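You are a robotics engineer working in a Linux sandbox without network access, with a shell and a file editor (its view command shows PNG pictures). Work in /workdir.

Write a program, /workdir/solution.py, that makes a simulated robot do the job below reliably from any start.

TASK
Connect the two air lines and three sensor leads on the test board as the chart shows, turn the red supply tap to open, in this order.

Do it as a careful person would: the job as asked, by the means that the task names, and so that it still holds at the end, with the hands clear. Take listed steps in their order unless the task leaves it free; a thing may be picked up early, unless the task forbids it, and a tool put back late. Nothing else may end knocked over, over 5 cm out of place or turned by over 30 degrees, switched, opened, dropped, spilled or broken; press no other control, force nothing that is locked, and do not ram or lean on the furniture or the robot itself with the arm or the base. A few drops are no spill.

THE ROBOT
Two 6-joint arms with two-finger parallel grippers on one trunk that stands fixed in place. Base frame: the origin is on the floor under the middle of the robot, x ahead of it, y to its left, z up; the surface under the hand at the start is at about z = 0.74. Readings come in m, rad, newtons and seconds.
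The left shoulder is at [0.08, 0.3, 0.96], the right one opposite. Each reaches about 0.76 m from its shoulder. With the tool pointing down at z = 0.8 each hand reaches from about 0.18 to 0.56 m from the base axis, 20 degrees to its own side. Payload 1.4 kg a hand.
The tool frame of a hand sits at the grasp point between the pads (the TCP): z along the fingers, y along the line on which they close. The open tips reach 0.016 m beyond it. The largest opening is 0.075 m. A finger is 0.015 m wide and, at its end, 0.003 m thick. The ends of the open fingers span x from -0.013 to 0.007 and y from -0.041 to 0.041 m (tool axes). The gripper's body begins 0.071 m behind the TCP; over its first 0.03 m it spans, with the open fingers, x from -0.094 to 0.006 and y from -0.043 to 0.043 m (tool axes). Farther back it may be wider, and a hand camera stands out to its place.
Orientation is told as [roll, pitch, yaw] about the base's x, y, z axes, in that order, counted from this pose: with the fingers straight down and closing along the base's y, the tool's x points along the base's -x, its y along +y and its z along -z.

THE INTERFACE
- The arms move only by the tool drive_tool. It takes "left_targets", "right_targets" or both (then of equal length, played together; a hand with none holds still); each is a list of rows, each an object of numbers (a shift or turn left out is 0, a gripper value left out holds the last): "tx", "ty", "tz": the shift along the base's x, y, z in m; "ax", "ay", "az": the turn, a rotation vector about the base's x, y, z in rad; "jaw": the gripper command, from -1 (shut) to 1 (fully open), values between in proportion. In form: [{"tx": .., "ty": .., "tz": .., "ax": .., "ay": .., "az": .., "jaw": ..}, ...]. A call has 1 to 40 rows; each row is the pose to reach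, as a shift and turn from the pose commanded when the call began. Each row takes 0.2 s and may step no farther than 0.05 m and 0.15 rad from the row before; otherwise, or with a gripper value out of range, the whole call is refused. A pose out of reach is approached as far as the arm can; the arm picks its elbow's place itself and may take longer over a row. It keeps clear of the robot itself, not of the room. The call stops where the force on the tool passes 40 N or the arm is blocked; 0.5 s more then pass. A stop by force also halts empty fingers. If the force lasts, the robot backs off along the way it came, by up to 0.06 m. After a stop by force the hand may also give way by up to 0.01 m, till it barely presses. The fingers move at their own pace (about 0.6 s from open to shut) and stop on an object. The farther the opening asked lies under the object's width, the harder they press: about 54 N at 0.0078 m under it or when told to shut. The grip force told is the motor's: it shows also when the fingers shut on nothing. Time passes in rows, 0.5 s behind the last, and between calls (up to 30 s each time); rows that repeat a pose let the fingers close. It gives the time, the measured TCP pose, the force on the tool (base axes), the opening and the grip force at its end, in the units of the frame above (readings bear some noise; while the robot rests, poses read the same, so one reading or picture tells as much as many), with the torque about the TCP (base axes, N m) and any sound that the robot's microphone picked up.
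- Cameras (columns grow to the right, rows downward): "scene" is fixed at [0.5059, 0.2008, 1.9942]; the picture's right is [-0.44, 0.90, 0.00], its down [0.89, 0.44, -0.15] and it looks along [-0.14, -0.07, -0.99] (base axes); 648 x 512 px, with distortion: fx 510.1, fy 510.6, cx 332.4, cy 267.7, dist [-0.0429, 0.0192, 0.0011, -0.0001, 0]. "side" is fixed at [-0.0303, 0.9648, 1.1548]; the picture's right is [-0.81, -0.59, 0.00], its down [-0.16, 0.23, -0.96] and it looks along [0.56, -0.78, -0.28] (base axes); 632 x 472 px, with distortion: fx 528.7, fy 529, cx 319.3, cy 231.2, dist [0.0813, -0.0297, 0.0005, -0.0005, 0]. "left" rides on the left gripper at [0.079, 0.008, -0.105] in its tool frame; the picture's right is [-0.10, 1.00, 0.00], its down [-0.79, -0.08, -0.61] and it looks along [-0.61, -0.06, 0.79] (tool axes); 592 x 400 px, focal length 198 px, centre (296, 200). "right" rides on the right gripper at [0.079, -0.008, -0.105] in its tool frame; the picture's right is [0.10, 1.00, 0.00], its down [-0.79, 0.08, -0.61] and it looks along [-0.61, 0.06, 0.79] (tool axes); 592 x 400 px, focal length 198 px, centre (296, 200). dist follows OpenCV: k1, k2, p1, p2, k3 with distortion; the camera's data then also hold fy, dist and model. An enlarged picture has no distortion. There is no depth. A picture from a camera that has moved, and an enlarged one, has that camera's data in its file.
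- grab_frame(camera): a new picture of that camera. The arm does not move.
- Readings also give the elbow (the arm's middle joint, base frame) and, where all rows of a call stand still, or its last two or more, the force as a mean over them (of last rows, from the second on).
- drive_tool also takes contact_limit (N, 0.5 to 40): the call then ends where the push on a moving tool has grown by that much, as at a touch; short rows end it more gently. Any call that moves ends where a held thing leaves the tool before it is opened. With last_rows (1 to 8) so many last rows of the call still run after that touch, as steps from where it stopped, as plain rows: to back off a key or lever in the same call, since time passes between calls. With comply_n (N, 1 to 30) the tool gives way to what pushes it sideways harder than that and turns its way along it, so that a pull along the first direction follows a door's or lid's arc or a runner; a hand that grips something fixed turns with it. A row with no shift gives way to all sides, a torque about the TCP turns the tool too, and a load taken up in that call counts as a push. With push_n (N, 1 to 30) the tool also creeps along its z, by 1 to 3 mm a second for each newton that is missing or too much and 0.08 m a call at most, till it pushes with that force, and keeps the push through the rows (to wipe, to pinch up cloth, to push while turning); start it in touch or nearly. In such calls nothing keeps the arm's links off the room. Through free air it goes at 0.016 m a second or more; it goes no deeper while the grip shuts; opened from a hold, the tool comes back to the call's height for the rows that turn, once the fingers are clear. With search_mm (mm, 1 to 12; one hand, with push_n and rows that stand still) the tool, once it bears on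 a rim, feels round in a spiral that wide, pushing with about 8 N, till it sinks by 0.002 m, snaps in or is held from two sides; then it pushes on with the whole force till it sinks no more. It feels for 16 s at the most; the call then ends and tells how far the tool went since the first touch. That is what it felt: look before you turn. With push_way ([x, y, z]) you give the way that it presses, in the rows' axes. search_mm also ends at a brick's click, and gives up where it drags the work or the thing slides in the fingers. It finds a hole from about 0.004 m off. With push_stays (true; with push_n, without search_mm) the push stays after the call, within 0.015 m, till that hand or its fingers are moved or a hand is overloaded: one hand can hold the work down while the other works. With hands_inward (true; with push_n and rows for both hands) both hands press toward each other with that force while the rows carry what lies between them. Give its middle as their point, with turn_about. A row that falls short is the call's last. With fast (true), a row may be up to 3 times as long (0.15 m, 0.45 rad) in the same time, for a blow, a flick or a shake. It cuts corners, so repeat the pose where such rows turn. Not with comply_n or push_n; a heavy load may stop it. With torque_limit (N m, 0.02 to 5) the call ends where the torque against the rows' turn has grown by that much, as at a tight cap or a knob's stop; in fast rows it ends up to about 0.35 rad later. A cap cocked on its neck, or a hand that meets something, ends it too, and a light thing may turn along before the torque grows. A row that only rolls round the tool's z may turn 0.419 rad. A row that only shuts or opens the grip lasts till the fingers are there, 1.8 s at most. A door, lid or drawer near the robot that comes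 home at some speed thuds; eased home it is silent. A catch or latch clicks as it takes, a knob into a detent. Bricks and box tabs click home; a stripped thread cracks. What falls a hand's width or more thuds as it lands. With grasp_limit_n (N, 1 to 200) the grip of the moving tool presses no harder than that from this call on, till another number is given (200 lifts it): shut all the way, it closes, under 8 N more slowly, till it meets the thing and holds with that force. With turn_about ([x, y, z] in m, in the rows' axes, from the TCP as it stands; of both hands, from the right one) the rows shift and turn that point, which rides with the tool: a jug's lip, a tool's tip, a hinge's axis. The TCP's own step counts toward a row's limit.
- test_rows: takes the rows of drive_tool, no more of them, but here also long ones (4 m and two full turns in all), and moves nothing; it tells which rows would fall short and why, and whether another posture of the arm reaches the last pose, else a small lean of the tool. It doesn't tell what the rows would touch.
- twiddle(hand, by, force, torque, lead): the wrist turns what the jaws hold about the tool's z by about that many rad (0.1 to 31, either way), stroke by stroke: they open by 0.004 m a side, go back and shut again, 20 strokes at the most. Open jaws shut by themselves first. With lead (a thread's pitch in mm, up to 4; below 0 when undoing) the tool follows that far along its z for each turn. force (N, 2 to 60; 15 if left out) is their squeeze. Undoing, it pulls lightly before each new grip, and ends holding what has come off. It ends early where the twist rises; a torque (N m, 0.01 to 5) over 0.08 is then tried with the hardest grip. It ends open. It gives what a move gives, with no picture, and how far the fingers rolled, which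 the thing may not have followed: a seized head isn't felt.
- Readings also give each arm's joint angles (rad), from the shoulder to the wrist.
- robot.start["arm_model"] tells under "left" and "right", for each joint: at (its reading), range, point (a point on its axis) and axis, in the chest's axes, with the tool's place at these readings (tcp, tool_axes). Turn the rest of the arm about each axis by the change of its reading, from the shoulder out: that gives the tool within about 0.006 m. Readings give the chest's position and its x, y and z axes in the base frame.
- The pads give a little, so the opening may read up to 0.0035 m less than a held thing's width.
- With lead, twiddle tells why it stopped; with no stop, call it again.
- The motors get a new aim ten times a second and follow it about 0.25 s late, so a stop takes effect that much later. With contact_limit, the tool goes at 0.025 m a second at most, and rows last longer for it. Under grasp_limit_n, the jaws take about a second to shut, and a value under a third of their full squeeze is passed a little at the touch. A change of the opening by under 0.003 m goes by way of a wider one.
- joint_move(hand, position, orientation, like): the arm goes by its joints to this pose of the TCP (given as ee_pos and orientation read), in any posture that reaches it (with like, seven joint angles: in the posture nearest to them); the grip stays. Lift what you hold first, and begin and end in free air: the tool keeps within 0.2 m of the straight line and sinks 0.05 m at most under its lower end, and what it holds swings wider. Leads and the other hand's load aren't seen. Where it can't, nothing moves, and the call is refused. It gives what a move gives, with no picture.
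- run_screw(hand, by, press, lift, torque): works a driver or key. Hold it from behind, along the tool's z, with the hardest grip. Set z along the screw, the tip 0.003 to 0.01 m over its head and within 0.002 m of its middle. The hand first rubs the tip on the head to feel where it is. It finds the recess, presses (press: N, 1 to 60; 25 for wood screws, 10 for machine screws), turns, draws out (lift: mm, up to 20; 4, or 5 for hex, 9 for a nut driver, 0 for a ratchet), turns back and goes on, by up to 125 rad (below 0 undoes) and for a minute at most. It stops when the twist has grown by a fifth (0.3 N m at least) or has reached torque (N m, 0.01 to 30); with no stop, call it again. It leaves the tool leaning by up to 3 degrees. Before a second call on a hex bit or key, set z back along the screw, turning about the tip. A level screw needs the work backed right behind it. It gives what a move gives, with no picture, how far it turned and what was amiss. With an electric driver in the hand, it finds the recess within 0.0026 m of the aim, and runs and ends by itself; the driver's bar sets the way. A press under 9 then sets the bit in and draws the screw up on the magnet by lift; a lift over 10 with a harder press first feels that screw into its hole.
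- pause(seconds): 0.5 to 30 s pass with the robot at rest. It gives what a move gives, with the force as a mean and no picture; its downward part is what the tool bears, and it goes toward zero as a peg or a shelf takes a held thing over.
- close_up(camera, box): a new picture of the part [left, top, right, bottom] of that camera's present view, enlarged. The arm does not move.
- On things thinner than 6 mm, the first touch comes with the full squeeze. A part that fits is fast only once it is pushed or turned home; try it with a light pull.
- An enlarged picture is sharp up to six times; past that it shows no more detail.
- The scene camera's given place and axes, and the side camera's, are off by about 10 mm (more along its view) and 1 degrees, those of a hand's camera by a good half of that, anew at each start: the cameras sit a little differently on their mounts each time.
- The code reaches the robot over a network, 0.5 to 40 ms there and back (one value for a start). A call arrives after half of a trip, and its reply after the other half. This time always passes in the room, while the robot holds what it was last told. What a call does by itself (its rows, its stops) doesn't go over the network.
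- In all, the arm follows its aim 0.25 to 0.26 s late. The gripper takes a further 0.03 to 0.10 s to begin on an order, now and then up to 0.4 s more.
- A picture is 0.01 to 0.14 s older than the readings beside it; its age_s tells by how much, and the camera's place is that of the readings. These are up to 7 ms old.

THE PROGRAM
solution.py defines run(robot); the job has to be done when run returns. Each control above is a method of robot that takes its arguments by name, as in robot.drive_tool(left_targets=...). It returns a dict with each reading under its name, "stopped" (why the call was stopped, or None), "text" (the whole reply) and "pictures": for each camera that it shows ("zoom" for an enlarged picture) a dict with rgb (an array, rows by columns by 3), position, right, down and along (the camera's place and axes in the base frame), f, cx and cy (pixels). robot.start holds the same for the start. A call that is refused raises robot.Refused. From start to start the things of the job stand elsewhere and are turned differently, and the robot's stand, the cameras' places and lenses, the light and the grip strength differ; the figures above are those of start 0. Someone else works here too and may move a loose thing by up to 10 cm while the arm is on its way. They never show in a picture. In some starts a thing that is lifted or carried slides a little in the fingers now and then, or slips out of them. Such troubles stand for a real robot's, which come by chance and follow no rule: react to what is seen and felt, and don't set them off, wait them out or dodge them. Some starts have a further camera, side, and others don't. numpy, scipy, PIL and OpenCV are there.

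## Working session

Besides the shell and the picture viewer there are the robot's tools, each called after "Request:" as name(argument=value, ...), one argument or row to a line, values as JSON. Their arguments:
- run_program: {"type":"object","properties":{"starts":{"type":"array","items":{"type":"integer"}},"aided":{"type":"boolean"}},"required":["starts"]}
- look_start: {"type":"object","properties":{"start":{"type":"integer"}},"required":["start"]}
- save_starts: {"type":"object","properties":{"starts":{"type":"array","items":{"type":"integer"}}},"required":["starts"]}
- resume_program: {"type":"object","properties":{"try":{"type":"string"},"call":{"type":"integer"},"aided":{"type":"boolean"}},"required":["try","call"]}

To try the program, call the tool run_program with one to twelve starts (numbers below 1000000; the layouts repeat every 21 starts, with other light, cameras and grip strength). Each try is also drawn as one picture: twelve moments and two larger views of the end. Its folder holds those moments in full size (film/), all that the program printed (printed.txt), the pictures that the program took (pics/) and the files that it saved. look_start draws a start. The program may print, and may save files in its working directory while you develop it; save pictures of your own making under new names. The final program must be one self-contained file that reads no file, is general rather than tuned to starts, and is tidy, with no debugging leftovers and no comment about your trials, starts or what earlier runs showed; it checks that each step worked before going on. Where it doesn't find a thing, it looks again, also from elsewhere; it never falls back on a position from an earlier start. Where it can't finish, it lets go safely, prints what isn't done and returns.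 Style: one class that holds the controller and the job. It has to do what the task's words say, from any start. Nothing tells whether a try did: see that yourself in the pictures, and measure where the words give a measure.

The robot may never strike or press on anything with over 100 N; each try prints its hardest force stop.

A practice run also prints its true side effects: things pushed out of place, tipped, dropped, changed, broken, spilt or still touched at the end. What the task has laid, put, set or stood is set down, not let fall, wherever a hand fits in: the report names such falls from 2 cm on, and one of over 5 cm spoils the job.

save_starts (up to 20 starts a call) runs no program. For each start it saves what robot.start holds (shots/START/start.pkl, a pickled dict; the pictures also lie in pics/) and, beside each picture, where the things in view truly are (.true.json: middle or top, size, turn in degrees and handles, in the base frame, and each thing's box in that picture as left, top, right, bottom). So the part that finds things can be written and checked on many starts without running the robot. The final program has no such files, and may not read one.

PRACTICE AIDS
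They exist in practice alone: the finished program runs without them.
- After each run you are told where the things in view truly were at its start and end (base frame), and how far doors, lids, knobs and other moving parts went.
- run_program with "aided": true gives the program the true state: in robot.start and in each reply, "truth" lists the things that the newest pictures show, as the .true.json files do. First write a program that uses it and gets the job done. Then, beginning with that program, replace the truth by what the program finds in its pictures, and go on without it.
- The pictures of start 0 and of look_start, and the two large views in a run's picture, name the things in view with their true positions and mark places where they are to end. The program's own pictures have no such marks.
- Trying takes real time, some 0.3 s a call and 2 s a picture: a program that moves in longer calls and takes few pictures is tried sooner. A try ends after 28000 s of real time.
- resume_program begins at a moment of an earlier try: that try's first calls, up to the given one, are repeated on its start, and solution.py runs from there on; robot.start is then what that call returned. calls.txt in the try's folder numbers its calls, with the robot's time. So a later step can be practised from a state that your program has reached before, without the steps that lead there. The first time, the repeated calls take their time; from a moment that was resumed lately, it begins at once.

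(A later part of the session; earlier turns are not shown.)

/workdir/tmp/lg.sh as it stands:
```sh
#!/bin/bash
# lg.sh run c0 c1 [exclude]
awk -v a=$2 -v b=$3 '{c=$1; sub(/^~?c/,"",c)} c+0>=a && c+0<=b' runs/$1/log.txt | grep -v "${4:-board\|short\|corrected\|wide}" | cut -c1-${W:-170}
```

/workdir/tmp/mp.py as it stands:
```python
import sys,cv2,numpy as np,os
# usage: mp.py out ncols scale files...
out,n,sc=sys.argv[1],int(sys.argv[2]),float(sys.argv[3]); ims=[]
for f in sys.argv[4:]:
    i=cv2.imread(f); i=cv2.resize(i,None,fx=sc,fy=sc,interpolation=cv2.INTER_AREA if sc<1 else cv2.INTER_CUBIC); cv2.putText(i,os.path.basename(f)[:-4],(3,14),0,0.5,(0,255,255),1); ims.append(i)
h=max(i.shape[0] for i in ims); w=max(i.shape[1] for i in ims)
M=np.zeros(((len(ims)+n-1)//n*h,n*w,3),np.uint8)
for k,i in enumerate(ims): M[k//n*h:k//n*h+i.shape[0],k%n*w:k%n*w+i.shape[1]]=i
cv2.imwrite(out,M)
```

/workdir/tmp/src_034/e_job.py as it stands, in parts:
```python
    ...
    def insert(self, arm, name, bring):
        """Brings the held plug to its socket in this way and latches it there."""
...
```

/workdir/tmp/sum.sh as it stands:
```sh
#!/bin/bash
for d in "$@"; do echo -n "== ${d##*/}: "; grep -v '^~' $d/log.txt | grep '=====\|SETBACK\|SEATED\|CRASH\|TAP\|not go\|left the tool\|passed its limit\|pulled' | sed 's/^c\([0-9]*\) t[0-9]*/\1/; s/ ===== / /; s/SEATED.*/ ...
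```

Request:
run_program(
  starts=[109,111,115,116,117,119,121,124,125,132,140,106],
  aided=true,
)

```text
start 109: the program ran to its end; ended at 762 s after 449 calls; force stops 0; side effects: none; picture: runs/034_start109/film.png
truly, at the start (base frame, m): blue air line middle [0.276, 0.385, 0.744]; blue air plug middle [0.399, 0.404, 0.747], turned -93.0 degrees; blue air plug middle [0.396, 0.355, 0.747], turned -93.0 degrees; red air line middle [0.407, 0.531, 0.744]; red air plug middle [0.522, 0.577, 0.747], turned -80.0 degrees; red air plug middle [0.531, 0.527, 0.747], turned -80.0 degrees; yellow sensor lead middle [0.304, -0.284, 0.743]; yellow sensor plug middle [0.408, -0.221, 0.747], turned -70.0 degrees; yellow sensor plug middle [0.425, -0.268, 0.747], turned -70.0 degrees; green sensor lead middle [0.403, -0.313, 0.744]; green sensor plug middle [0.525, -0.307, 0.747], turned -99.0 degrees; green sensor plug middle [0.516, -0.357, 0.747], turned -100.0 degrees; grey sensor lead middle [0.544, -0.376, 0.743]; grey sensor plug middle [0.65, -0.339, 0.747], turned -130.0 degrees; grey sensor plug middle [0.618, -0.377, 0.747], turned -130.0 degrees; red supply tap middle [0.494, 0.215, 0.834], turned to 0.0 degrees (shut 0.0, open 90.0)
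truly, at the end (base frame, m): blue air line middle [0.317, 0.27, 0.762]; blue air plug middle [0.436, 0.299, 0.782], turned -90.0 degrees; blue air plug middle [0.436, 0.241, 0.782], turned -90.0 degrees; red air line middle [0.32, 0.27, 0.766]; red air plug middle [0.436, 0.351, 0.782], turned -90.0 degrees; red air plug middle [0.436, 0.189, 0.782], turned -90.0 degrees; yellow sensor lead middle [0.348, 0.018, 0.764]; yellow sensor plug middle [0.433, -0.096, 0.781], turned -91.0 degrees; yellow sensor plug middle [0.433, 0.126, 0.782], turned -90.0 degrees; green sensor lead middle [0.339, 0.032, 0.769]; green sensor plug middle [0.433, -0.039, 0.781], turned 89.0 degrees; green sensor plug middle [0.433, 0.075, 0.782], turned 90.0 degrees; grey sensor lead middle [0.348, -0.059, 0.767]; grey sensor plug middle [0.433, -0.152, 0.783], turned -90.0 degrees; grey sensor plug middle [0.433, 0.024, 0.782], turned -90.0 degrees; red supply tap middle [0.494, 0.215, 0.834], turned to 90.0 degrees (shut 0.0, open 90.0)
truly, parts that move: red supply tap turns from 0 (shut) to 90 (open) degrees: 0 at the start, 0 to 90 on the way, 90 at the end

start 111: the program ran to its end; ended at 774 s after 453 calls; force stops 0; side effects: none; picture: runs/034_start111/film.png
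truly, at the start (base frame, m): blue air line middle [0.512, 0.325, 0.784]; blue air plug middle [0.605, 0.38, 0.748], turned -72.0 degrees; blue air plug middle [0.618, 0.331, 0.747], turned -70.0 degrees; red air line middle [0.425, 0.466, 0.744]; red air plug middle [0.544, 0.501, 0.747], turned -85.0 degrees; red air plug middle [0.548, 0.451, 0.747], turned -85.0 degrees; yellow sensor lead middle [0.487, -0.28, 0.743]; yellow sensor plug middle [0.611, -0.269, 0.747], turned -107.0 degrees; yellow sensor plug middle [0.597, -0.317, 0.747], turned -107.0 degrees; green sensor lead middle [0.374, -0.395, 0.743]; green sensor plug middle [0.491, -0.361, 0.747], turned -85.0 degrees; green sensor plug middle [0.495, -0.411, 0.747], turned -85.0 degrees; grey sensor lead middle [0.274, -0.567, 0.743]; grey sensor plug middle [0.38, -0.507, 0.747], turned -73.0 degrees; grey sensor plug middle [0.394, -0.555, 0.747], turned -73.0 degrees; red supply tap middle [0.494, 0.165, 0.834], turned to 0.0 degrees (shut 0.0, open 90.0)
truly, at the end (base frame, m): blue air line middle [0.324, 0.216, 0.808]; blue air plug middle [0.436, 0.249, 0.782], turned -90.0 degrees; blue air plug middle [0.436, 0.191, 0.782], turned -90.0 degrees; red air line middle [0.322, 0.22, 0.762]; red air plug middle [0.436, 0.301, 0.782], turned -90.0 degrees; red air plug middle [0.436, 0.139, 0.782], turned -90.0 degrees; yellow sensor lead middle [0.336, -0.036, 0.769]; yellow sensor plug middle [0.433, -0.146, 0.782], turned -91.0 degrees; yellow sensor plug middle [0.433, 0.076, 0.782], turned -90.0 degrees; green sensor lead middle [0.333, -0.026, 0.765]; green sensor plug middle [0.433, -0.09, 0.781], turned -91.0 degrees; green sensor plug middle [0.433, 0.025, 0.782], turned -90.0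 degrees; grey sensor lead middle [0.341, -0.112, 0.766]; grey sensor plug middle [0.433, -0.202, 0.782], turned -90.0 degrees; grey sensor plug middle [0.433, -0.026, 0.782], turned -90.0 degrees; red supply tap middle [0.494, 0.165, 0.834], turned to 90.0 degrees (shut 0.0, open 90.0)
truly, parts that move: red supply tap turns from 0 (shut) to 90 (open) degrees: 0 at the start, 0 to 90 on the way, 90 at the end

start 115: the program ran to its end; ended at 802 s after 481 calls; force stops 0; side effects: none; picture: runs/034_start115/film.png
truly, at the start (base frame, m): blue air line middle [0.479, 0.402, 0.746]; blue air plug middle [0.603, 0.414, 0.748], turned -96.0 degrees; blue air plug middle [0.593, 0.352, 0.747], turned -101.0 degrees; red air line middle [0.525, 0.436, 0.744]; red air plug middle [0.617, 0.518, 0.747], turned -60.0 degrees; red air plug middle [0.642, 0.474, 0.747], turned -60.0 degrees; yellow sensor lead middle [0.291, -0.221, 0.743]; yellow sensor plug middle [0.407, -0.258, 0.747], turned -120.0 degrees; yellow sensor plug middle [0.382, -0.301, 0.747], turned -120.0 degrees; green sensor lead middle [0.422, -0.409, 0.743]; green sensor plug middle [0.533, -0.358, 0.747], turned -77.0 degrees; green sensor plug middle [0.543, -0.407, 0.747], turned -77.0 degrees; grey sensor lead middle [0.352, -0.449, 0.745]; grey sensor plug middle [0.467, -0.413, 0.747], turned -83.0 degrees; grey sensor plug middle [0.472, -0.461, 0.747], turned -84.0 degrees; red supply tap middle [0.494, 0.165, 0.834], turned to 0.0 degrees (shut 0.0, open 90.0)
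truly, at the end (base frame, m): blue air line middle [0.317, 0.22, 0.762]; blue air plug middle [0.436, 0.249, 0.782], turned -90.0 degrees; blue air plug middle [0.436, 0.191, 0.782], turned -90.0 degrees; red air line middle [0.32, 0.22, 0.767]; red air plug middle [0.436, 0.301, 0.782], turned -89.0 degrees; red air plug middle [0.436, 0.139, 0.782], turned -90.0 degrees; yellow sensor lead middle [0.353, -0.033, 0.765]; yellow sensor plug middle [0.433, -0.146, 0.782], turned -91.0 degrees; yellow sensor plug middle [0.433, 0.076, 0.782], turned -90.0 degrees; green sensor lead middle [0.328, -0.039, 0.765]; green sensor plug middle [0.433, -0.09, 0.782], turned -90.0 degrees; green sensor plug middle [0.433, 0.025, 0.782], turned -91.0 degrees; grey sensor lead middle [0.342, -0.113, 0.763]; grey sensor plug middle [0.433, -0.202, 0.782], turned -90.0 degrees; grey sensor plug middle [0.433, -0.026, 0.782], turned -90.0 degrees; red supply tap middle [0.494, 0.165, 0.834], turned to 90.0 degrees (shut 0.0, open 90.0)
truly, parts that move: red supply tap turns from 0 (shut) to 90 (open) degrees: 0 at the start, 0 to 90 on the way, 90 at the end

start 116: the program ran to its end; ended at 785 s after 467 calls; force stops 0; side effects: none; picture: runs/034_start116/film.png
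truly, at the start (base frame, m): blue air line middle [0.452, 0.37, 0.744]; blue air plug middle [0.556, 0.415, 0.747], turned -63.0 degrees; blue air plug middle [0.579, 0.37, 0.747], turned -65.0 degrees; red air line middle [0.419, 0.569, 0.744]; red air plug middle [0.541, 0.585, 0.747], turned -94.0 degrees; red air plug middle [0.537, 0.535, 0.747], turned -94.0 degrees; yellow sensor lead middle [0.492, -0.311, 0.744]; yellow sensor plug middle [0.615, -0.297, 0.747], turned -103.0 degrees; yellow sensor plug middle [0.604, -0.346, 0.747], turned -103.0 degrees; green sensor lead middle [0.407, -0.291, 0.743]; green sensor plug middle [0.527, -0.278, 0.747], turned -96.0 degrees; green sensor plug middle [0.523, -0.328, 0.747], turned -96.0 degrees; grey sensor lead middle [0.524, -0.432, 0.743]; grey sensor plug middle [0.639, -0.47, 0.747], turned -120.0 degrees; grey sensor plug middle [0.614, -0.513, 0.747], turned -120.0 degrees; red supply tap middle [0.494, 0.165, 0.834], turned to 0.0 degrees (shut 0.0, open 90.0)
truly, at the end (base frame, m): blue air line middle [0.323, 0.248, 0.767]; blue air plug middle [0.436, 0.249, 0.782], turned -90.0 degrees; blue air plug middle [0.436, 0.191, 0.782], turned -89.0 degrees; red air line middle [0.321, 0.22, 0.762]; red air plug middle [0.436, 0.301, 0.782], turned -90.0 degrees; red air plug middle [0.436, 0.139, 0.782], turned -90.0 degrees; yellow sensor lead middle [0.352, -0.035, 0.764]; yellow sensor plug middle [0.433, -0.146, 0.781], turned -91.0 degrees; yellow sensor plug middle [0.433, 0.076, 0.783], turned -90.0 degrees; green sensor lead middle [0.329, -0.042, 0.763]; green sensor plug middle [0.433, -0.09, 0.782], turned -90.0 degrees; green sensor plug middle [0.433, 0.025, 0.782], turned -90.0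 degrees; grey sensor lead middle [0.342, -0.112, 0.766]; grey sensor plug middle [0.433, -0.202, 0.782], turned -90.0 degrees; grey sensor plug middle [0.433, -0.026, 0.783], turned -90.0 degrees; red supply tap middle [0.494, 0.165, 0.834], turned to 90.0 degrees (shut 0.0, open 90.0)
truly, parts that move: red supply tap turns from 0 (shut) to 90 (open) degrees: 0 at the start, 0 to 90 on the way, 90 at the end

start 117: the program ran to its end; ended at 847 s after 480 calls; force stops 0; side effects: none; picture: runs/034_start117/film.png
truly, at the start (base frame, m): blue air line middle [0.52, 0.339, 0.748]; blue air plug middle [0.61, 0.286, 0.747], turned -110.0 degrees; blue air plug middle [0.594, 0.239, 0.747], turned -110.0 degrees; red air line middle [0.519, 0.372, 0.744]; red air plug middle [0.632, 0.423, 0.747], turned -77.0 degrees; red air plug middle [0.643, 0.374, 0.747], turned -77.0 degrees; yellow sensor lead middle [0.469, -0.39, 0.743]; yellow sensor plug middle [0.586, -0.366, 0.747], turned -85.0 degrees; yellow sensor plug middle [0.59, -0.416, 0.747], turned -85.0 degrees; green sensor lead middle [0.379, -0.44, 0.743]; green sensor plug middle [0.5, -0.434, 0.747], turned -99.0 degrees; green sensor plug middle [0.492, -0.483, 0.747], turned -99.0 degrees; grey sensor lead middle [0.518, -0.538, 0.743]; grey sensor plug middle [0.637, -0.562, 0.747], turned -116.0 degrees; grey sensor plug middle [0.616, -0.607, 0.747], turned -116.0 degrees; red supply tap middle [0.494, 0.115, 0.834], turned to 0.0 degrees (shut 0.0, open 90.0)
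truly, at the end (base frame, m): blue air line middle [0.331, 0.21, 0.766]; blue air plug middle [0.436, 0.199, 0.782], turned -90.0 degrees; blue air plug middle [0.436, 0.141, 0.782], turned -90.0 degrees; red air line middle [0.321, 0.17, 0.762]; red air plug middle [0.436, 0.251, 0.782], turned -90.0 degrees; red air plug middle [0.436, 0.089, 0.782], turned -90.0 degrees; yellow sensor lead middle [0.355, -0.083, 0.765]; yellow sensor plug middle [0.433, -0.196, 0.782], turned -90.0 degrees; yellow sensor plug middle [0.433, 0.026, 0.782], turned -89.0 degrees; green sensor lead middle [0.329, -0.087, 0.764]; green sensor plug middle [0.433, -0.14, 0.782], turned -90.0 degrees; green sensor plug middle [0.433, -0.025, 0.782], turned -90.0 degrees; grey sensor lead middle [0.342, -0.162, 0.764]; grey sensor plug middle [0.433, -0.252, 0.782], turned -90.0 degrees; grey sensor plug middle [0.434, -0.076, 0.782], turned -90.0 degrees; red supply tap middle [0.494, 0.115, 0.834], turned to 90.0 degrees (shut 0.0, open 90.0)
truly, parts that move: red supply tap turns from 0 (shut) to 90 (open) degrees: 0 at the start, 0 to 90 on the way, 90 at the end

start 119: the program ran to its end; ended at 880 s after 520 calls; force stops 0; side effects: none; picture: runs/034_start119/film.png
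truly, at the start (base frame, m): blue air line middle [0.432, 0.545, 0.744]; blue air plug middle [0.556, 0.54, 0.747], turned -104.0 degrees; blue air plug middle [0.544, 0.492, 0.747], turned -104.0 degrees; red air line middle [0.48, 0.729, 0.743]; red air plug middle [0.592, 0.676, 0.747], turned -127.0 degrees; red air plug middle [0.562, 0.636, 0.747], turned -127.0 degrees; yellow sensor lead middle [0.484, -0.108, 0.784]; yellow sensor plug middle [0.579, -0.153, 0.747], turned -124.0 degrees; yellow sensor plug middle [0.551, -0.195, 0.747], turned -124.0 degrees; green sensor lead middle [0.46, -0.324, 0.743]; green sensor plug middle [0.579, -0.3, 0.747], turned -90.0 degrees; green sensor plug middle [0.579, -0.35, 0.747], turned -90.0 degrees; grey sensor lead middle [0.505, -0.501, 0.743]; grey sensor plug middle [0.595, -0.421, 0.747], turned -61.0 degrees; grey sensor plug middle [0.62, -0.464, 0.747], turned -61.0 degrees; red supply tap middle [0.494, 0.265, 0.834], turned to 0.0 degrees (shut 0.0, open 90.0)
truly, at the end (base frame, m): blue air line middle [0.317, 0.32, 0.762]; blue air plug middle [0.436, 0.349, 0.782], turned -90.0 degrees; red air line middle [0.32, 0.32, 0.768]; red air plug middle [0.436, 0.401, 0.782], turned -90.0 degrees; red air plug middle [0.436, 0.239, 0.782], turned -90.0 degrees; yellow sensor lead middle [0.35, 0.078, 0.768]; yellow sensor plug middle [0.433, 0.176, 0.782], turned -88.0 degrees; yellow sensor plug middle [0.433, -0.046, 0.782], turned -91.0 degrees; green sensor lead middle [0.33, 0.064, 0.761]; green sensor plug middle [0.433, 0.01, 0.782], turned -91.0 degrees; green sensor plug middle [0.433, 0.125, 0.782], turned -90.0 degrees; grey sensor lead middle [0.341, -0.013, 0.765]; grey sensor plug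 middle [0.433, -0.102, 0.782], turned -90.0 degrees; grey sensor plug middle [0.433, 0.074, 0.782], turned -90.0 degrees; red supply tap middle [0.494, 0.265, 0.834], turned to 90.0 degrees (shut 0.0, open 90.0); connection chart middle [0.712, 0.267, 0.873], turned -97.0 degrees
truly, parts that move: red supply tap turns from 0 (shut) to 90 (open) degrees: 0 at the start, 0 to 90 on the way, 90 at the end

start 121: the program ran to its end; ended at 762 s after 445 calls; force stops 0; side effects: none; picture: runs/034_start121/film.png
truly, at the start (base frame, m): blue air line middle [0.374, 0.587, 0.744]; blue air plug middle [0.487, 0.538, 0.747], turned -125.0 degrees; blue air plug middle [0.459, 0.497, 0.747], turned -125.0 degrees; red air line middle [0.507, 0.503, 0.748]; red air plug middle [0.619, 0.55, 0.747], turned -77.0 degrees; yellow sensor lead middle [0.474, -0.256, 0.743]; yellow sensor plug middle [0.579, -0.21, 0.747], turned -67.0 degrees; yellow sensor plug middle [0.599, -0.255, 0.747], turned -67.0 degrees; green sensor lead middle [0.4, -0.318, 0.743]; green sensor plug middle [0.519, -0.294, 0.747], turned -91.0 degrees; green sensor plug middle [0.518, -0.344, 0.747], turned -91.0 degrees; grey sensor lead middle [0.437, -0.43, 0.743]; grey sensor plug middle [0.551, -0.387, 0.747], turned -82.0 degrees; grey sensor plug middle [0.558, -0.437, 0.747], turned -82.0 degrees; red supply tap middle [0.494, 0.265, 0.834], turned to 0.0 degrees (shut 0.0, open 90.0); connection chart middle [0.718, 0.056, 0.873], turned -99.0 degrees
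truly, at the end (base frame, m): blue air line middle [0.317, 0.319, 0.764]; blue air plug middle [0.436, 0.349, 0.782], turned -90.0 degrees; blue air plug middle [0.436, 0.291, 0.782], turned -90.0 degrees; red air line middle [0.321, 0.321, 0.763]; red air plug middle [0.436, 0.401, 0.782], turned -89.0 degrees; red air plug middle [0.436, 0.239, 0.782], turned -90.0 degrees; yellow sensor lead middle [0.375, 0.099, 0.765]; yellow sensor plug middle [0.433, -0.046, 0.782], turned -90.0 degrees; yellow sensor plug middle [0.433, 0.176, 0.783], turned -92.0 degrees; green sensor lead middle [0.33, 0.067, 0.762]; green sensor plug middle [0.433, 0.01, 0.782], turned -90.0 degrees; green sensor plug middle [0.433, 0.125, 0.782], turned -90.0 degrees; grey sensor lead middle [0.342, -0.012, 0.764]; grey sensor plug middle [0.433, -0.102, 0.781], turned -90.0 degrees; grey sensor plug middle [0.433, 0.074, 0.782], turned -90.0 degrees; red supply tap middle [0.494, 0.265, 0.834], turned to 90.0 degrees (shut 0.0, open 90.0)
truly, parts that move: red supply tap turns from 0 (shut) to 90 (open) degrees: 0 at the start, 0 to 90 on the way, 90 at the end

start 124: the program ran to its end; ended at 792 s after 462 calls; force stops 0; side effects: none; picture: runs/034_start124/film.png
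truly, at the start (base frame, m): blue air line middle [0.511, 0.508, 0.746]; blue air plug middle [0.609, 0.449, 0.75], turned 69.0 degrees; blue air plug middle [0.585, 0.413, 0.748], turned 33.0 degrees; red air line middle [0.524, 0.49, 0.753]; red air plug middle [0.601, 0.585, 0.748], turned -48.0 degrees; red air plug middle [0.626, 0.555, 0.748], turned -47.0 degrees; yellow sensor lead middle [0.537, -0.227, 0.78]; yellow sensor plug middle [0.641, -0.205, 0.747], turned -92.0 degrees; yellow sensor plug middle [0.639, -0.255, 0.747], turned -93.0 degrees; green sensor lead middle [0.278, -0.338, 0.743]; green sensor plug middle [0.398, -0.319, 0.747], turned -93.0 degrees; green sensor plug middle [0.396, -0.369, 0.747], turned -93.0 degrees; grey sensor lead middle [0.507, -0.568, 0.743]; grey sensor plug middle [0.614, -0.511, 0.747], turned -74.0 degrees; grey sensor plug middle [0.628, -0.56, 0.747], turned -74.0 degrees; red supply tap middle [0.494, 0.165, 0.834], turned to 0.0 degrees (shut 0.0, open 90.0)
truly, at the end (base frame, m): blue air line middle [0.316, 0.218, 0.765]; blue air plug middle [0.436, 0.249, 0.782], turned -90.0 degrees; blue air plug middle [0.436, 0.191, 0.782], turned -90.0 degrees; red air line middle [0.321, 0.22, 0.762]; red air plug middle [0.436, 0.301, 0.782], turned -90.0 degrees; red air plug middle [0.436, 0.139, 0.782], turned -90.0 degrees; yellow sensor lead middle [0.327, -0.033, 0.767]; yellow sensor plug middle [0.433, 0.076, 0.782], turned -90.0 degrees; yellow sensor plug middle [0.433, -0.146, 0.781], turned -91.0 degrees; green sensor lead middle [0.33, -0.032, 0.763]; green sensor plug middle [0.433, -0.09, 0.782], turned -91.0 degrees; green sensor plug middle [0.433, 0.025, 0.782], turned -90.0 degrees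; grey sensor lead middle [0.341, -0.113, 0.766]; grey sensor plug middle [0.433, -0.202, 0.782], turned -90.0 degrees; grey sensor plug middle [0.434, -0.026, 0.782], turned -90.0 degrees; red supply tap middle [0.494, 0.165, 0.834], turned to 90.0 degrees (shut 0.0, open 90.0)
truly, parts that move: red supply tap turns from 0 (shut) to 90 (open) degrees: 0 at the start, 0 to 90 on the way, 90 at the end

start 125: the program ran to its end; ended at 1205 s after 814 calls; force stops 0; side effects: none; picture: runs/034_start125/film.png
truly, at the start (base frame, m): blue air line middle [0.291, 0.394, 0.745]; blue air plug middle [0.407, 0.357, 0.748], turned -119.0 degrees; blue air plug middle [0.391, 0.325, 0.747], turned -114.0 degrees; red air line middle [0.41, 0.422, 0.744]; red air plug middle [0.523, 0.471, 0.747], turned -78.0 degrees; red air plug middle [0.534, 0.422, 0.747], turned -79.0 degrees; yellow sensor lead middle [0.536, -0.257, 0.743]; yellow sensor plug middle [0.638, -0.193, 0.747], turned -102.0 degrees; yellow sensor plug middle [0.627, -0.242, 0.747], turned -102.0 degrees; green sensor lead middle [0.505, -0.431, 0.743]; green sensor plug middle [0.599, -0.354, 0.747], turned -62.0 degrees; green sensor plug middle [0.622, -0.398, 0.747], turned -62.0 degrees; grey sensor lead middle [0.329, -0.517, 0.743]; grey sensor plug middle [0.448, -0.497, 0.747], turned -93.0 degrees; grey sensor plug middle [0.446, -0.547, 0.747], turned -93.0 degrees; red supply tap middle [0.494, 0.165, 0.834], turned to 0.0 degrees (shut 0.0, open 90.0)
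truly, at the end (base frame, m): blue air line middle [0.322, 0.237, 0.765]; blue air plug middle [0.436, 0.249, 0.782], turned -90.0 degrees; blue air plug middle [0.436, 0.191, 0.782], turned -90.0 degrees; red air line middle [0.321, 0.226, 0.765]; red air plug middle [0.436, 0.301, 0.782], turned -90.0 degrees; red air plug middle [0.436, 0.139, 0.782], turned -91.0 degrees; yellow sensor lead middle [0.367, -0.031, 0.775]; yellow sensor plug middle [0.433, 0.076, 0.782], turned 90.0 degrees; yellow sensor plug middle [0.433, -0.145, 0.781], turned -92.0 degrees; green sensor lead middle [0.365, 0.012, 0.765]; green sensor plug middle [0.433, -0.089, 0.782], turned -91.0 degrees; green sensor plug middle [0.432, 0.025, 0.781], turned -90.0 degrees; grey sensor lead middle [0.341, -0.11, 0.768]; grey sensor plug middle [0.433, -0.202, 0.782], turned -91.0 degrees; grey sensor plug middle [0.433, -0.026, 0.782], turned -91.0 degrees; red supply tap middle [0.494, 0.165, 0.834], turned to 90.0 degrees (shut 0.0, open 90.0)
truly, parts that move: red supply tap turns from 0 (shut) to 90 (open) degrees: 0 at the start, 0 to 90 on the way, 90 at the end

start 132: the program ran to its end; ended at 1010 s after 607 calls; force stops 0; side effects: none; picture: runs/034_start132/film.png
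truly, at the start (base frame, m): blue air line middle [0.512, 0.325, 0.784]; blue air plug middle [0.605, 0.38, 0.748], turned -72.0 degrees; blue air plug middle [0.618, 0.331, 0.747], turned -70.0 degrees; red air line middle [0.425, 0.466, 0.744]; red air plug middle [0.544, 0.501, 0.747], turned -85.0 degrees; red air plug middle [0.548, 0.451, 0.747], turned -85.0 degrees; yellow sensor lead middle [0.487, -0.28, 0.743]; yellow sensor plug middle [0.611, -0.269, 0.747], turned -107.0 degrees; yellow sensor plug middle [0.597, -0.317, 0.747], turned -107.0 degrees; green sensor lead middle [0.374, -0.395, 0.743]; green sensor plug middle [0.491, -0.361, 0.747], turned -85.0 degrees; green sensor plug middle [0.495, -0.411, 0.747], turned -85.0 degrees; grey sensor lead middle [0.274, -0.567, 0.743]; grey sensor plug middle [0.38, -0.507, 0.747], turned -73.0 degrees; grey sensor plug middle [0.394, -0.555, 0.747], turned -73.0 degrees; red supply tap middle [0.494, 0.165, 0.834], turned to 0.0 degrees (shut 0.0, open 90.0)
truly, at the end (base frame, m): blue air line middle [0.322, 0.218, 0.801]; blue air plug middle [0.436, 0.249, 0.782], turned -90.0 degrees; blue air plug middle [0.436, 0.191, 0.782], turned -90.0 degrees; red air line middle [0.321, 0.22, 0.762]; red air plug middle [0.436, 0.301, 0.782], turned -90.0 degrees; red air plug middle [0.436, 0.139, 0.782], turned -90.0 degrees; yellow sensor lead middle [0.334, -0.036, 0.769]; yellow sensor plug middle [0.433, -0.146, 0.781], turned -91.0 degrees; yellow sensor plug middle [0.433, 0.076, 0.782], turned -90.0 degrees; green sensor lead middle [0.334, -0.027, 0.765]; green sensor plug middle [0.433, -0.09, 0.782], turned -91.0 degrees; green sensor plug middle [0.434, 0.025, 0.782], turned -90.0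 degrees; grey sensor lead middle [0.341, -0.113, 0.764]; grey sensor plug middle [0.433, -0.202, 0.782], turned -91.0 degrees; grey sensor plug middle [0.433, -0.026, 0.782], turned -90.0 degrees; red supply tap middle [0.494, 0.165, 0.834], turned to 90.0 degrees (shut 0.0, open 90.0)
truly, parts that move: red supply tap turns from 0 (shut) to 90 (open) degrees: 0 at the start, 0 to 90 on the way, 90 at the end

start 140: the program ran to its end; ended at 940 s after 600 calls; force stops 0; side effects: none; picture: runs/034_start140/film.png
truly, at the start (base frame, m): blue air line middle [0.432, 0.545, 0.744]; blue air plug middle [0.556, 0.54, 0.747], turned -104.0 degrees; blue air plug middle [0.544, 0.492, 0.747], turned -104.0 degrees; red air line middle [0.48, 0.729, 0.743]; red air plug middle [0.592, 0.676, 0.747], turned -127.0 degrees; red air plug middle [0.562, 0.636, 0.747], turned -127.0 degrees; yellow sensor lead middle [0.484, -0.108, 0.784]; yellow sensor plug middle [0.579, -0.153, 0.747], turned -124.0 degrees; yellow sensor plug middle [0.551, -0.195, 0.747], turned -124.0 degrees; green sensor lead middle [0.46, -0.324, 0.743]; green sensor plug middle [0.579, -0.3, 0.747], turned -90.0 degrees; green sensor plug middle [0.579, -0.35, 0.747], turned -90.0 degrees; grey sensor lead middle [0.505, -0.501, 0.743]; grey sensor plug middle [0.595, -0.421, 0.747], turned -61.0 degrees; grey sensor plug middle [0.62, -0.464, 0.747], turned -61.0 degrees; red supply tap middle [0.494, 0.265, 0.834], turned to 0.0 degrees (shut 0.0, open 90.0)
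truly, at the end (base frame, m): blue air line middle [0.317, 0.319, 0.762]; blue air plug middle [0.436, 0.349, 0.782], turned -90.0 degrees; red air line middle [0.32, 0.319, 0.768]; red air plug middle [0.436, 0.401, 0.782], turned -90.0 degrees; red air plug middle [0.436, 0.239, 0.782], turned -91.0 degrees; yellow sensor lead middle [0.383, 0.1, 0.771]; yellow sensor plug middle [0.433, 0.176, 0.782], turned -89.0 degrees; yellow sensor plug middle [0.433, -0.046, 0.782], turned -91.0 degrees; green sensor lead middle [0.333, 0.065, 0.759]; green sensor plug middle [0.433, 0.011, 0.782], turned -91.0 degrees; green sensor plug middle [0.433, 0.125, 0.782], turned -90.0 degrees; grey sensor lead middle [0.342, -0.012, 0.766]; grey sensor plug middle [0.433, -0.102, 0.782], turned -90.0 degrees; grey sensor plug middle [0.433, 0.074, 0.782], turned -89.0 degrees; red supply tap middle [0.494, 0.265, 0.834], turned to 90.0 degrees (shut 0.0, open 90.0); connection chart middle [0.712, 0.267, 0.873], turned -97.0 degrees
truly, parts that move: red supply tap turns from 0 (shut) to 90 (open) degrees: 0 at the start, 0 to 90 on the way, 90 at the end

start 106: the program ran to its end; ended at 871 s after 512 calls; force stops 0; side effects: none; picture: runs/034_start106/film.png
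truly, at the start (base frame, m): blue air line middle [0.431, 0.422, 0.745]; blue air plug middle [0.549, 0.446, 0.747], turned -92.0 degrees; blue air plug middle [0.556, 0.395, 0.747], turned -92.0 degrees; red air line middle [0.38, 0.481, 0.746]; red air plug middle [0.49, 0.544, 0.747], turned -69.0 degrees; red air plug middle [0.493, 0.509, 0.747], turned -63.0 degrees; yellow sensor lead middle [0.342, -0.362, 0.743]; yellow sensor plug middle [0.446, -0.299, 0.747], turned -71.0 degrees; yellow sensor plug middle [0.462, -0.346, 0.747], turned -71.0 degrees; green sensor lead middle [0.501, -0.439, 0.743]; green sensor plug middle [0.594, -0.361, 0.747], turned -62.0 degrees; green sensor plug middle [0.618, -0.405, 0.747], turned -62.0 degrees; grey sensor lead middle [0.294, -0.512, 0.743]; grey sensor plug middle [0.414, -0.491, 0.747], turned -92.0 degrees; grey sensor plug middle [0.412, -0.541, 0.747], turned -92.0 degrees; red supply tap middle [0.494, 0.165, 0.834], turned to 0.0 degrees (shut 0.0, open 90.0)
truly, at the end (base frame, m): blue air line middle [0.317, 0.219, 0.762]; blue air plug middle [0.436, 0.249, 0.782], turned -90.0 degrees; blue air plug middle [0.436, 0.191, 0.782], turned -90.0 degrees; red air line middle [0.337, 0.22, 0.774]; red air plug middle [0.436, 0.301, 0.782], turned 90.0 degrees; red air plug middle [0.436, 0.139, 0.782], turned 89.0 degrees; yellow sensor lead middle [0.351, -0.033, 0.765]; yellow sensor plug middle [0.433, -0.146, 0.782], turned -91.0 degrees; yellow sensor plug middle [0.433, 0.076, 0.782], turned -90.0 degrees; green sensor lead middle [0.328, -0.038, 0.768]; green sensor plug middle [0.433, -0.09, 0.782], turned -91.0 degrees; green sensor plug middle [0.434, 0.025, 0.782], turned -90.0 degrees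; grey sensor lead middle [0.342, -0.113, 0.763]; grey sensor plug middle [0.433, -0.202, 0.782], turned -91.0 degrees; grey sensor plug middle [0.433, -0.026, 0.782], turned -90.0 degrees; red supply tap middle [0.494, 0.165, 0.834], turned to 90.0 degrees (shut 0.0, open 90.0)
truly, parts that move: red supply tap turns from 0 (shut) to 90 (open) degrees: 0 at the start, 0 to 90 on the way, 90 at the end
```

```bash
cd /workdir && tmp/sum.sh runs/034_start* | sed 's/ \[[0-9 .-]*\] -\?[0-9]* \(\[0[0-9. ]*\] \)\?//g'; python3 - <<'EOF'
import sys; sys.path.insert(0,'tmp'); from raw import raw
for s in (119,140):
    R=raw(f'runs/034_start{s}')
    for c in sorted(R,reverse=True):
        P=[t['centre'] for t in R[c][2].get('truth') or [] if t['name']=='blue air plug']
        if len(P)==2: print(s,c,max(R),P); break
EOF
```

```text
== 034_start106: 35 A H;64 OPEN;91 B H;127 SHUT;148 SETBACK the red plug does not go home in this grip;160 SHUT;205 |;238 JAW H;269 X1;303 END H;331 X3;361 pulled 29.8((433 -202 782 -1) (403 -29 784 -35));361 SETBACK the grey plug does not go home in this grip;380 X3;406 CAP H;437 X2;482 |;512 TAP True; presses: 1 1 1 1 1 1 1 1 1 1 1 1
== 034_start109: 30 A H;68 OPEN;98 B H;125 SHUT;178 |;213 JAW H;241 X1;278 CAP H;306 X2;340 END H;371 X3;419 |;449 TAP True; presses: 1 1 1 1 1 1 1 1 1 1
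== 034_start111: 35 B H;62 SHUT;93 OPENinward H;133 Ainward;172 |;206 CAP H;237 X2;266 JAW H;292 pulled 23((403 -152 784 -1) (395 -361 748 -48));314 X1;345 END H;378 X3;423 |;453 TAP True; presses: 1 1 1 1 1 1 2 1 1 1
== 034_start115: 36 A H;70 OPEN;109 B H;115 (left hand): the held thing left the tool);116 SETBACK the fingers do not hold the red lead;125 SHUTinward H;165 Binward;200 |;231 JAW H;265 X1;294 END H;331 X3;365 CAP H;403 X2;451 |;481 TAP True; presses: 1 1 0 1 1 1 1 1 1 1 1
== 034_start116: 35 B H;66 SHUT;102 OPENinward H;140 Ainward;176 |;214 JAW H;241 X1;288 CAP H;325 X2;356 END H;389 X3;437 |;467 TAP True; presses: 1 1 1 1 1 1 1 1 1 1
== 034_start117: 32 A H;34 SETBACK the blue plug is not where it was;45 B H;78 SHUT;111 A hoist regrip;134 A H;171 OPEN;217 |;252 JAW H;282 X1;314 CAP H;341 X2;365 END H;402 X3;450 |;480 TAP True; presses: 0 1 1 0 1 1 1 1 1 1 1 1
== 034_start119: 35 A H;65 OPEN;95 B H;130 SHUT;180 |;215 CAP H;243 X2;276 SETBACK the yellow plug is not where it was;288 JAWinward H;333 UNPLUG JAW [28.0 0.0 0.0] ((317 80 768 229) (433 -45 782 -1));342 pulled 32 [3.9 -0.6 2.0] snap ((317 80 768 230) (433 -45 780 -2));343 pulled 46 [46.1 -0.1 -1.0] snappop ((324 98 751 127) (387 -45 781 0));373 X1;408 END H;442 X3;490 |;520 TAP True; presses: 1 1 1 1 1 1 1 1 1 1 1
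== 034_start121: 35 B H;63 SHUT;96 A H;129 OPEN;165 |;200 JAW H;228 X1;277 CAP H;308 X2;333 END H;361 X3;415 |;445 TAP True; presses: 1 1 1 1 1 1 1 1 1 1
== 034_start124: 34 B H;67 SHUT;102 A H;140 OPEN;186 |;222 CAP H;258 X2;292 JAWinward H;326 X1inward;354 END H;381 X3;432 |;462 TAP True; presses: 1 1 1 1 1 1 1 1 1 1
== 034_start125: 33 A H;77 OPEN;109 B H;140 SHUT;185 |;221 CAP H;249 X2;287 JAWinward H;327 X1inward;582 SETBACK the yellow plug did not latch in X1;598 X1inward;610 SETBACK the fingers do not hold the yellow lead;622 X1inward;628 SETBACK the fingers do not hold the yellow lead;638 UNPLUG JAW [28.0 0.0 0.0] ((379 59 765 1) (433 -145 781 -2));647 pulled 32 [30.4 0.8 -4.2] pop ((379 59 765 1) (404 -149 783 0));671 X1;699 END H;736 X3;784 |;814 TAP True; presses: 1 1 1 1 1 1 1 7 0 0 1 1 1 1
== 034_start132: 37 B H;64 SHUT;110 OPENinward H;163 UNPLUG OPEN [28.0 0.0 0.0] ((436 249 782 1) (262 209 534 257));172 pulled 37.5 [36.6 -0.5 -0.6] snappop ((399 250 781 1) (236 209 504 240));210 SETBACK the blue plug is not where it was;218 SETBACK the blue plug is not where it was;224 UNPLUG OPEN [28.0 0.0 0.0] ((436 249 782 0) (333 282 750 -14));233 pulled 37.5 [40.0 0.7 0.8] snappop ((396 251 779 1) (333 282 750 -15));275 Ainward;312 |;347 CAP H;381 X2;416 JAW H;448 X1;476 END H;509 X3;577 |;607 TAP True; presses: 1 1 1 1 1 1 1 1 1 1 1 1
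== 034_start140: 34 A H;78 OPEN;122 B H;169 SHUT;228 |;262 CAP H;293 X2;329 JAWinward H;367 X1inward;378 SETBACK the fingers do not hold the yellow lead;397 UNPLUG JAW [28.0 0.0 0.0] ((247 -10 520 107) (433 -46 782 0));406 pulled 32 [4.7 -2.4 1.7] snap ((247 -10 520 107) (433 -45 780 -2));407 pulled 46 [44.7 1.4 -1.6] snappop ((229 -23 480 129) (390 -49 782 0));445 X1;473 END H;505 X3;570 |;600 TAP True; presses: 1 1 1 1 1 1 1 0 1 1 1 1
119 520 520 [[0.436, 0.349, 0.782], [0.436, 0.291, 0.782]]
140 600 600 [[0.436, 0.349, 0.782], [0.436, 0.291, 0.782]]
```

```bash
cd /workdir && W=160 tmp/lg.sh 034_start125 320 372 | cut -c1-150; echo ...; W=160 tmp/lg.sh 034_start125 582 640 | grep -v '^~'| cut -c1-150; echo; W=160 tmp/lg.sh 034_start106 125 149 | cut -c1-150;  W=160 tmp/lg.sh 034_start106 329 362 | cut -c1-150; echo; W=160 tmp/lg.sh 034_start140 360 380 | cut -c1-150
```

```text
c325 t542<128> found yellow [326 -8 746] 17.9 0.995  
c325 t542 plans 3 [0.00] ((yellow 92.6 [0.19 0.00] (0 [28.0 0.0 0.0]))) truth (((352 0 749 18) (433 -146 781 -2)))
c327 t545<129> sight [329 -5 749] 17.5 -3.61 0.965 clutter [0.00 0.44]
c327 t545 ===== yellow X1 [329 -5 749] 17.5 [0.00 0.44] inward drag 
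~c329 t547<130> sight [328 -5 750] 17.5 -3.58 0.985 clutter [0.00 0.53]
c331 t549<131> grip miss [3.5 0.8 3.2] -0.996 0.933 748 [-0.1 -0.1 2.8]
c333 t552<132> grip miss [0.3 -3.6 0.0] 0.417 0.924 748 [-0.9 0.3 2.6]
~c334 t553 hold 13.3
c334 t553 lane 8 2 0
c336 t566 carried ((390 58 788 0) (433 -146 781 -2))
c339 t568<134> held [7.8 0.1 9.3] 27.6 was [7.9 0.0 9.5] 26.5 0.269 0.562 13.3
c342 t570 tip [-10.5 -13.5 -5.6] [0.2 -2.6]
c345 t574 tip [-9.7 -13.3 -8.0] [-0.1 -2.4]
c348 t577 tip [-8.4 -11.5 -2.5] [0.2 -2.3]
c351 t581 tip [-8.7 -12.4 -6.8] [-0.1 -2.8]
c353 t582<140> held [7.8 0.1 9.3] 27.4 was [7.8 0.1 9.3] 27.6 0.27 0.625 13.3
c356 t585 tip [-8.3 -10.7 -2.1] [-0.0 -2.5]
c359 t588 tip [-8.8 -11.4 -7.0] [0.3 -2.6]
c362 t592 tip [-8.4 -11.7 -6.3] [0.1 -2.9]
c365 t595 tip [-8.0 -11.6 -6.2] [0.1 -2.6]
c368 t598 pressed 20 [0.5 -16.3 -4.4] [-25.9 -9.1 2.7] ((423 59 780 1) (433 -145 781 -2))
c369 t600 TEXT (stopped in row 4 (right hand): the arm was blocked)
c370 t600 pressed 27 [-0.5 -18.3 -5.4] [-1.4 2.8 -0.3] ((421 56 779 2) (433 -145 781 -2))
~c372 t603 pulled 9 [5.4 1.5 4.5]  ((416 51 774 1) (433 -145 781 -2))
...
c582 t819 SETBACK the yellow plug did not latch in X1
c582 t819 rest [343 79 751] -15
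c582 t819 lane 0 2 0.5
c583 t827 carried ((381 64 777 -19) (433 -145 781 -2))
c596 t847<235> found yellow [357 66 742] 15 0.723  
c596 t847 plans 3 [0.00] ((yellow 92.6 [0.34 0.00] (4.8 [28.0 -8.0 0.0]))) truth (((378 58 765 -1) (433 -145 781 -2)))
c598 t850<236> sight [349 55 765] 6.93 -0.193 0.962 clutter [0.00 0.50]
c598 t850 ===== yellow X1 [349 55 765] 6.93 [0.00 0.50] inward drag 
c604 t857<239> grip miss [3.0 0.5 6.4] 10.6 0.864 758 [-0.30 -1.10 1.50]
c606 t859<240> grip miss [2.3 -1.2 4.8] 12 0.817 755 [-0.2 -2.1 2.4]
c608 t861<241> grip miss [2.5 -0.1 4.2] 10.2 0.748 753 [-0.9 0.3 2.2]
c610 t862<242> width 3
c610 t862 SETBACK the fingers do not hold the yellow lead
c620 t876<246> found yellow [352 56 752] 14.6 0.915  
c620 t876 plans 3 [0.00] ((yellow 129 [0.24 0.00] (16.6 [28.0 -16.0 0.0]))) truth (((379 57 760 -1) (433 -145 781 -2)))
c622 t880<247> sight [356 55 756] 7.04 -0.0527 0.834 clutter [0.00 0.44]
c622 t880 ===== yellow X1 [356 55 756] 7.04 [0.00 0.44] inward drag 
c626 t883<249> grip miss [0.5 0.7 1.5] 0.638 0.615 758 [0.1 1.3 2.7]
c628 t885<250> width 2.1
c628 t885 SETBACK the fingers do not hold the yellow lead
c638 t899<254> found yellow [356 66 744] 14.2 0.851  
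c638 t899 plans 3 [0.00] ((yellow 147 [0.33 0.00] (4.8 [28.0 -8.0 0.0]))) truth (((379 59 765 1) (433 -145 781 -2)))
c638 t899 ===== UNPLUG JAW [28.0 0.0 0.0] ((379 59 765 1) (433 -145 781 -2))

c125 t221<47> found red [336 255 753] 90.2 0.843  
c125 t221 plans 1 [0.00] ((red 150 [0.07 0.00] (0 [28.0 0.0 0.0]))) truth (((316 275 756 -89) (436 139 782 180)))
c127 t227<48> sight [332 261 747] 87.7 -1.41 0.903 clutter [0.00 0.04]
c127 t227 ===== red SHUT [332 261 747] 87.7 [0.00 0.04]  drag 
~c129 t229<49> sight [333 257 752] 90.7 -4.79 0.847 clutter [0.00 0.12]
c131 t232<50> grip miss [0.70 -0.58 -0.06] -4.5 0.74 752 [-0.80 0.60 1.30]
~c132 t233 hold 13.6
c132 t233 lane 0 1 0.5
c135 t258 carried ((388 297 798 182) (436 139 782 179))
c138 t260<52> held [9.1 -0.5 8.3] 28.4 was [8.7 -0.0 7.9] 28.5 0.286 0.5 13.5
c141 t261 tip [-0.70 0.18 -0.35] [-0.10 0.10]
c143 t264 TEXT (stopped in row 4 (left hand): the arm was blocked)
c144 t264 pressed 20 [5.8 0.3 3.2] [-0.40 -0.20 -0.20] ((420 302 788 181) (436 139 782 179))
c145 t267 TEXT (stopped in row 7 (left hand): the arm was blocked)
c146 t267 pressed 27 [5.8 0.6 3.5] [0.00 -0.30 0.40] ((420 302 788 181) (436 139 782 179))
~c148 t270 pulled 14.2 [9.1 0.0 0.8]  ((411 302 788 181) (436 139 782 179))
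c148 t270 SETBACK the red plug does not go home in this grip
c148 t270 rest [400 320 747] 0
c148 t270 lane 0 2 0.5
c149 t274 carried ((398 321 775 181) (436 139 782 179))
c329 t577<125> found grey [427 -449 746] -52.4 0.806  
c329 t577 plans 1 [0.00] ((grey 228 [0.00 0.00] (0 [28.0 0.0 0.0]))) truth (((433 -202 782 -1) (424 -457 756 240)))
c331 t582<126> sight [426 -450 749] -49.9 -1.75 0.696 clutter [0.00 0.00]
c331 t582 ===== grey X3 [426 -450 749] -49.9 [0.00 0.00]  drag 
~c333 t584<127> sight [423 -448 752] -51.9 -1.72 0.677 clutter [0.00 0.00]
c335 t586<128> grip miss [1.6 -0.3 1.7] -1.99 0.562 751 [-0.3 -0.4 2.6]
~c336 t587 hold 13.6
c336 t587 lane 8 2 0.117
c339 t610 carried ((433 -202 782 0) (396 -30 795 -39))
c342 t612<130> held [9.8 0.1 10.0] 29.7 was [9.4 0.0 9.9] 28.3 0.0493 0.381 13.6
c345 t614 tip [-0.49 -1.07 -1.05] [-0.00 0.13]
c348 t617 tip [0.3 -2.8 -0.7] [-0.32 0.02]
c351 t620 tip [0.55 -0.88 -0.81] [-0.16 -0.03]
c354 t622 pressed 20 [3.2 0.2 1.5] [-24.5 -1.5 3.5] ((433 -202 782 -1) (424 -26 785 -37))
c355 t624 TEXT (stopped in row 4 (right hand): the arm was blocked)
c356 t624 pressed 27 [7.8 0.3 3.5] [-2.6 -0.2 2.1] ((433 -202 782 -1) (429 -26 787 -35))
c357 t627 TEXT (stopped in row 7 (right hand): the arm was blocked)
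c358 t627 pressed 27 [8.3 0.3 3.5] [-1.6 -0.5 1.2] ((433 -202 782 -1) (429 -26 787 -35))
~c360 t630 pulled 15.8 [3.1 -2.9 1.0]  ((433 -202 782 -1) (429 -25 786 -32))
c361 t632 pulled 29.8 [27.9 0.6 2.3]  ((433 -202 782 -1) (403 -29 784 -35))
c361 t632 SETBACK the grey plug does not go home in this grip
c361 t632 rest [393 -38 746] 0
c361 t632 lane 0 1 0.5
c362 t635 carried ((433 -202 782 -1) (399 -44 771 -37))

c365 t570<144> found yellow [350 44 743] 66.2 1  
c365 t570 plans 3 [0.00] ((yellow 157 [0.20 0.25] (0 [28.0 0.0 0.0]))) truth (((346 54 748 64) (433 -46 782 -1)))
c367 t575<145> sight [346 48 744] 66 -0.28 1 clutter [0.00 0.00]
c367 t575 ===== yellow X1 [346 48 744] 66 [0.00 0.00] inward drag 
~c369 t577<146> sight [345 47 745] 66 1.7 0.955 clutter [0.00 0.00]
~c372 t579<147> sight [352 46 744] 62.3 0.458 0.856 clutter [0.00 0.00]
c372 t579<148> grip miss [3.8 3.0 7.9] 0.458 0.856 744 [0.8 0.0 4.8]
c374 t581<149> grip miss [3.6 2.7 6.3] -0.293 0.85 745 [-0.6 0.1 4.3]
c376 t583<150> grip miss [3.0 2.8 5.6] -0.365 0.881 745 [-1.5 1.3 4.2]
~c377 t585 hold 3.9
c378 t585<151> width 3.9
c378 t585 SETBACK the fingers do not hold the yellow lead
```

```bash
cd /workdir && python3 tmp/mp.py tmp/a.png 3 0.8 runs/034_start125/d135*.jpg runs/034_start125/d241*.jpg runs/034_start125/d242*.jpg runs/034_start106/d050*.jpg runs/034_start106/d052*.jpg runs/034_start106/d128*.jpg runs/034_start106/d130*.jpg runs/034_start140/d150*.jpg runs/034_start140/d151*.jpg
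```

```text
(no output)
```

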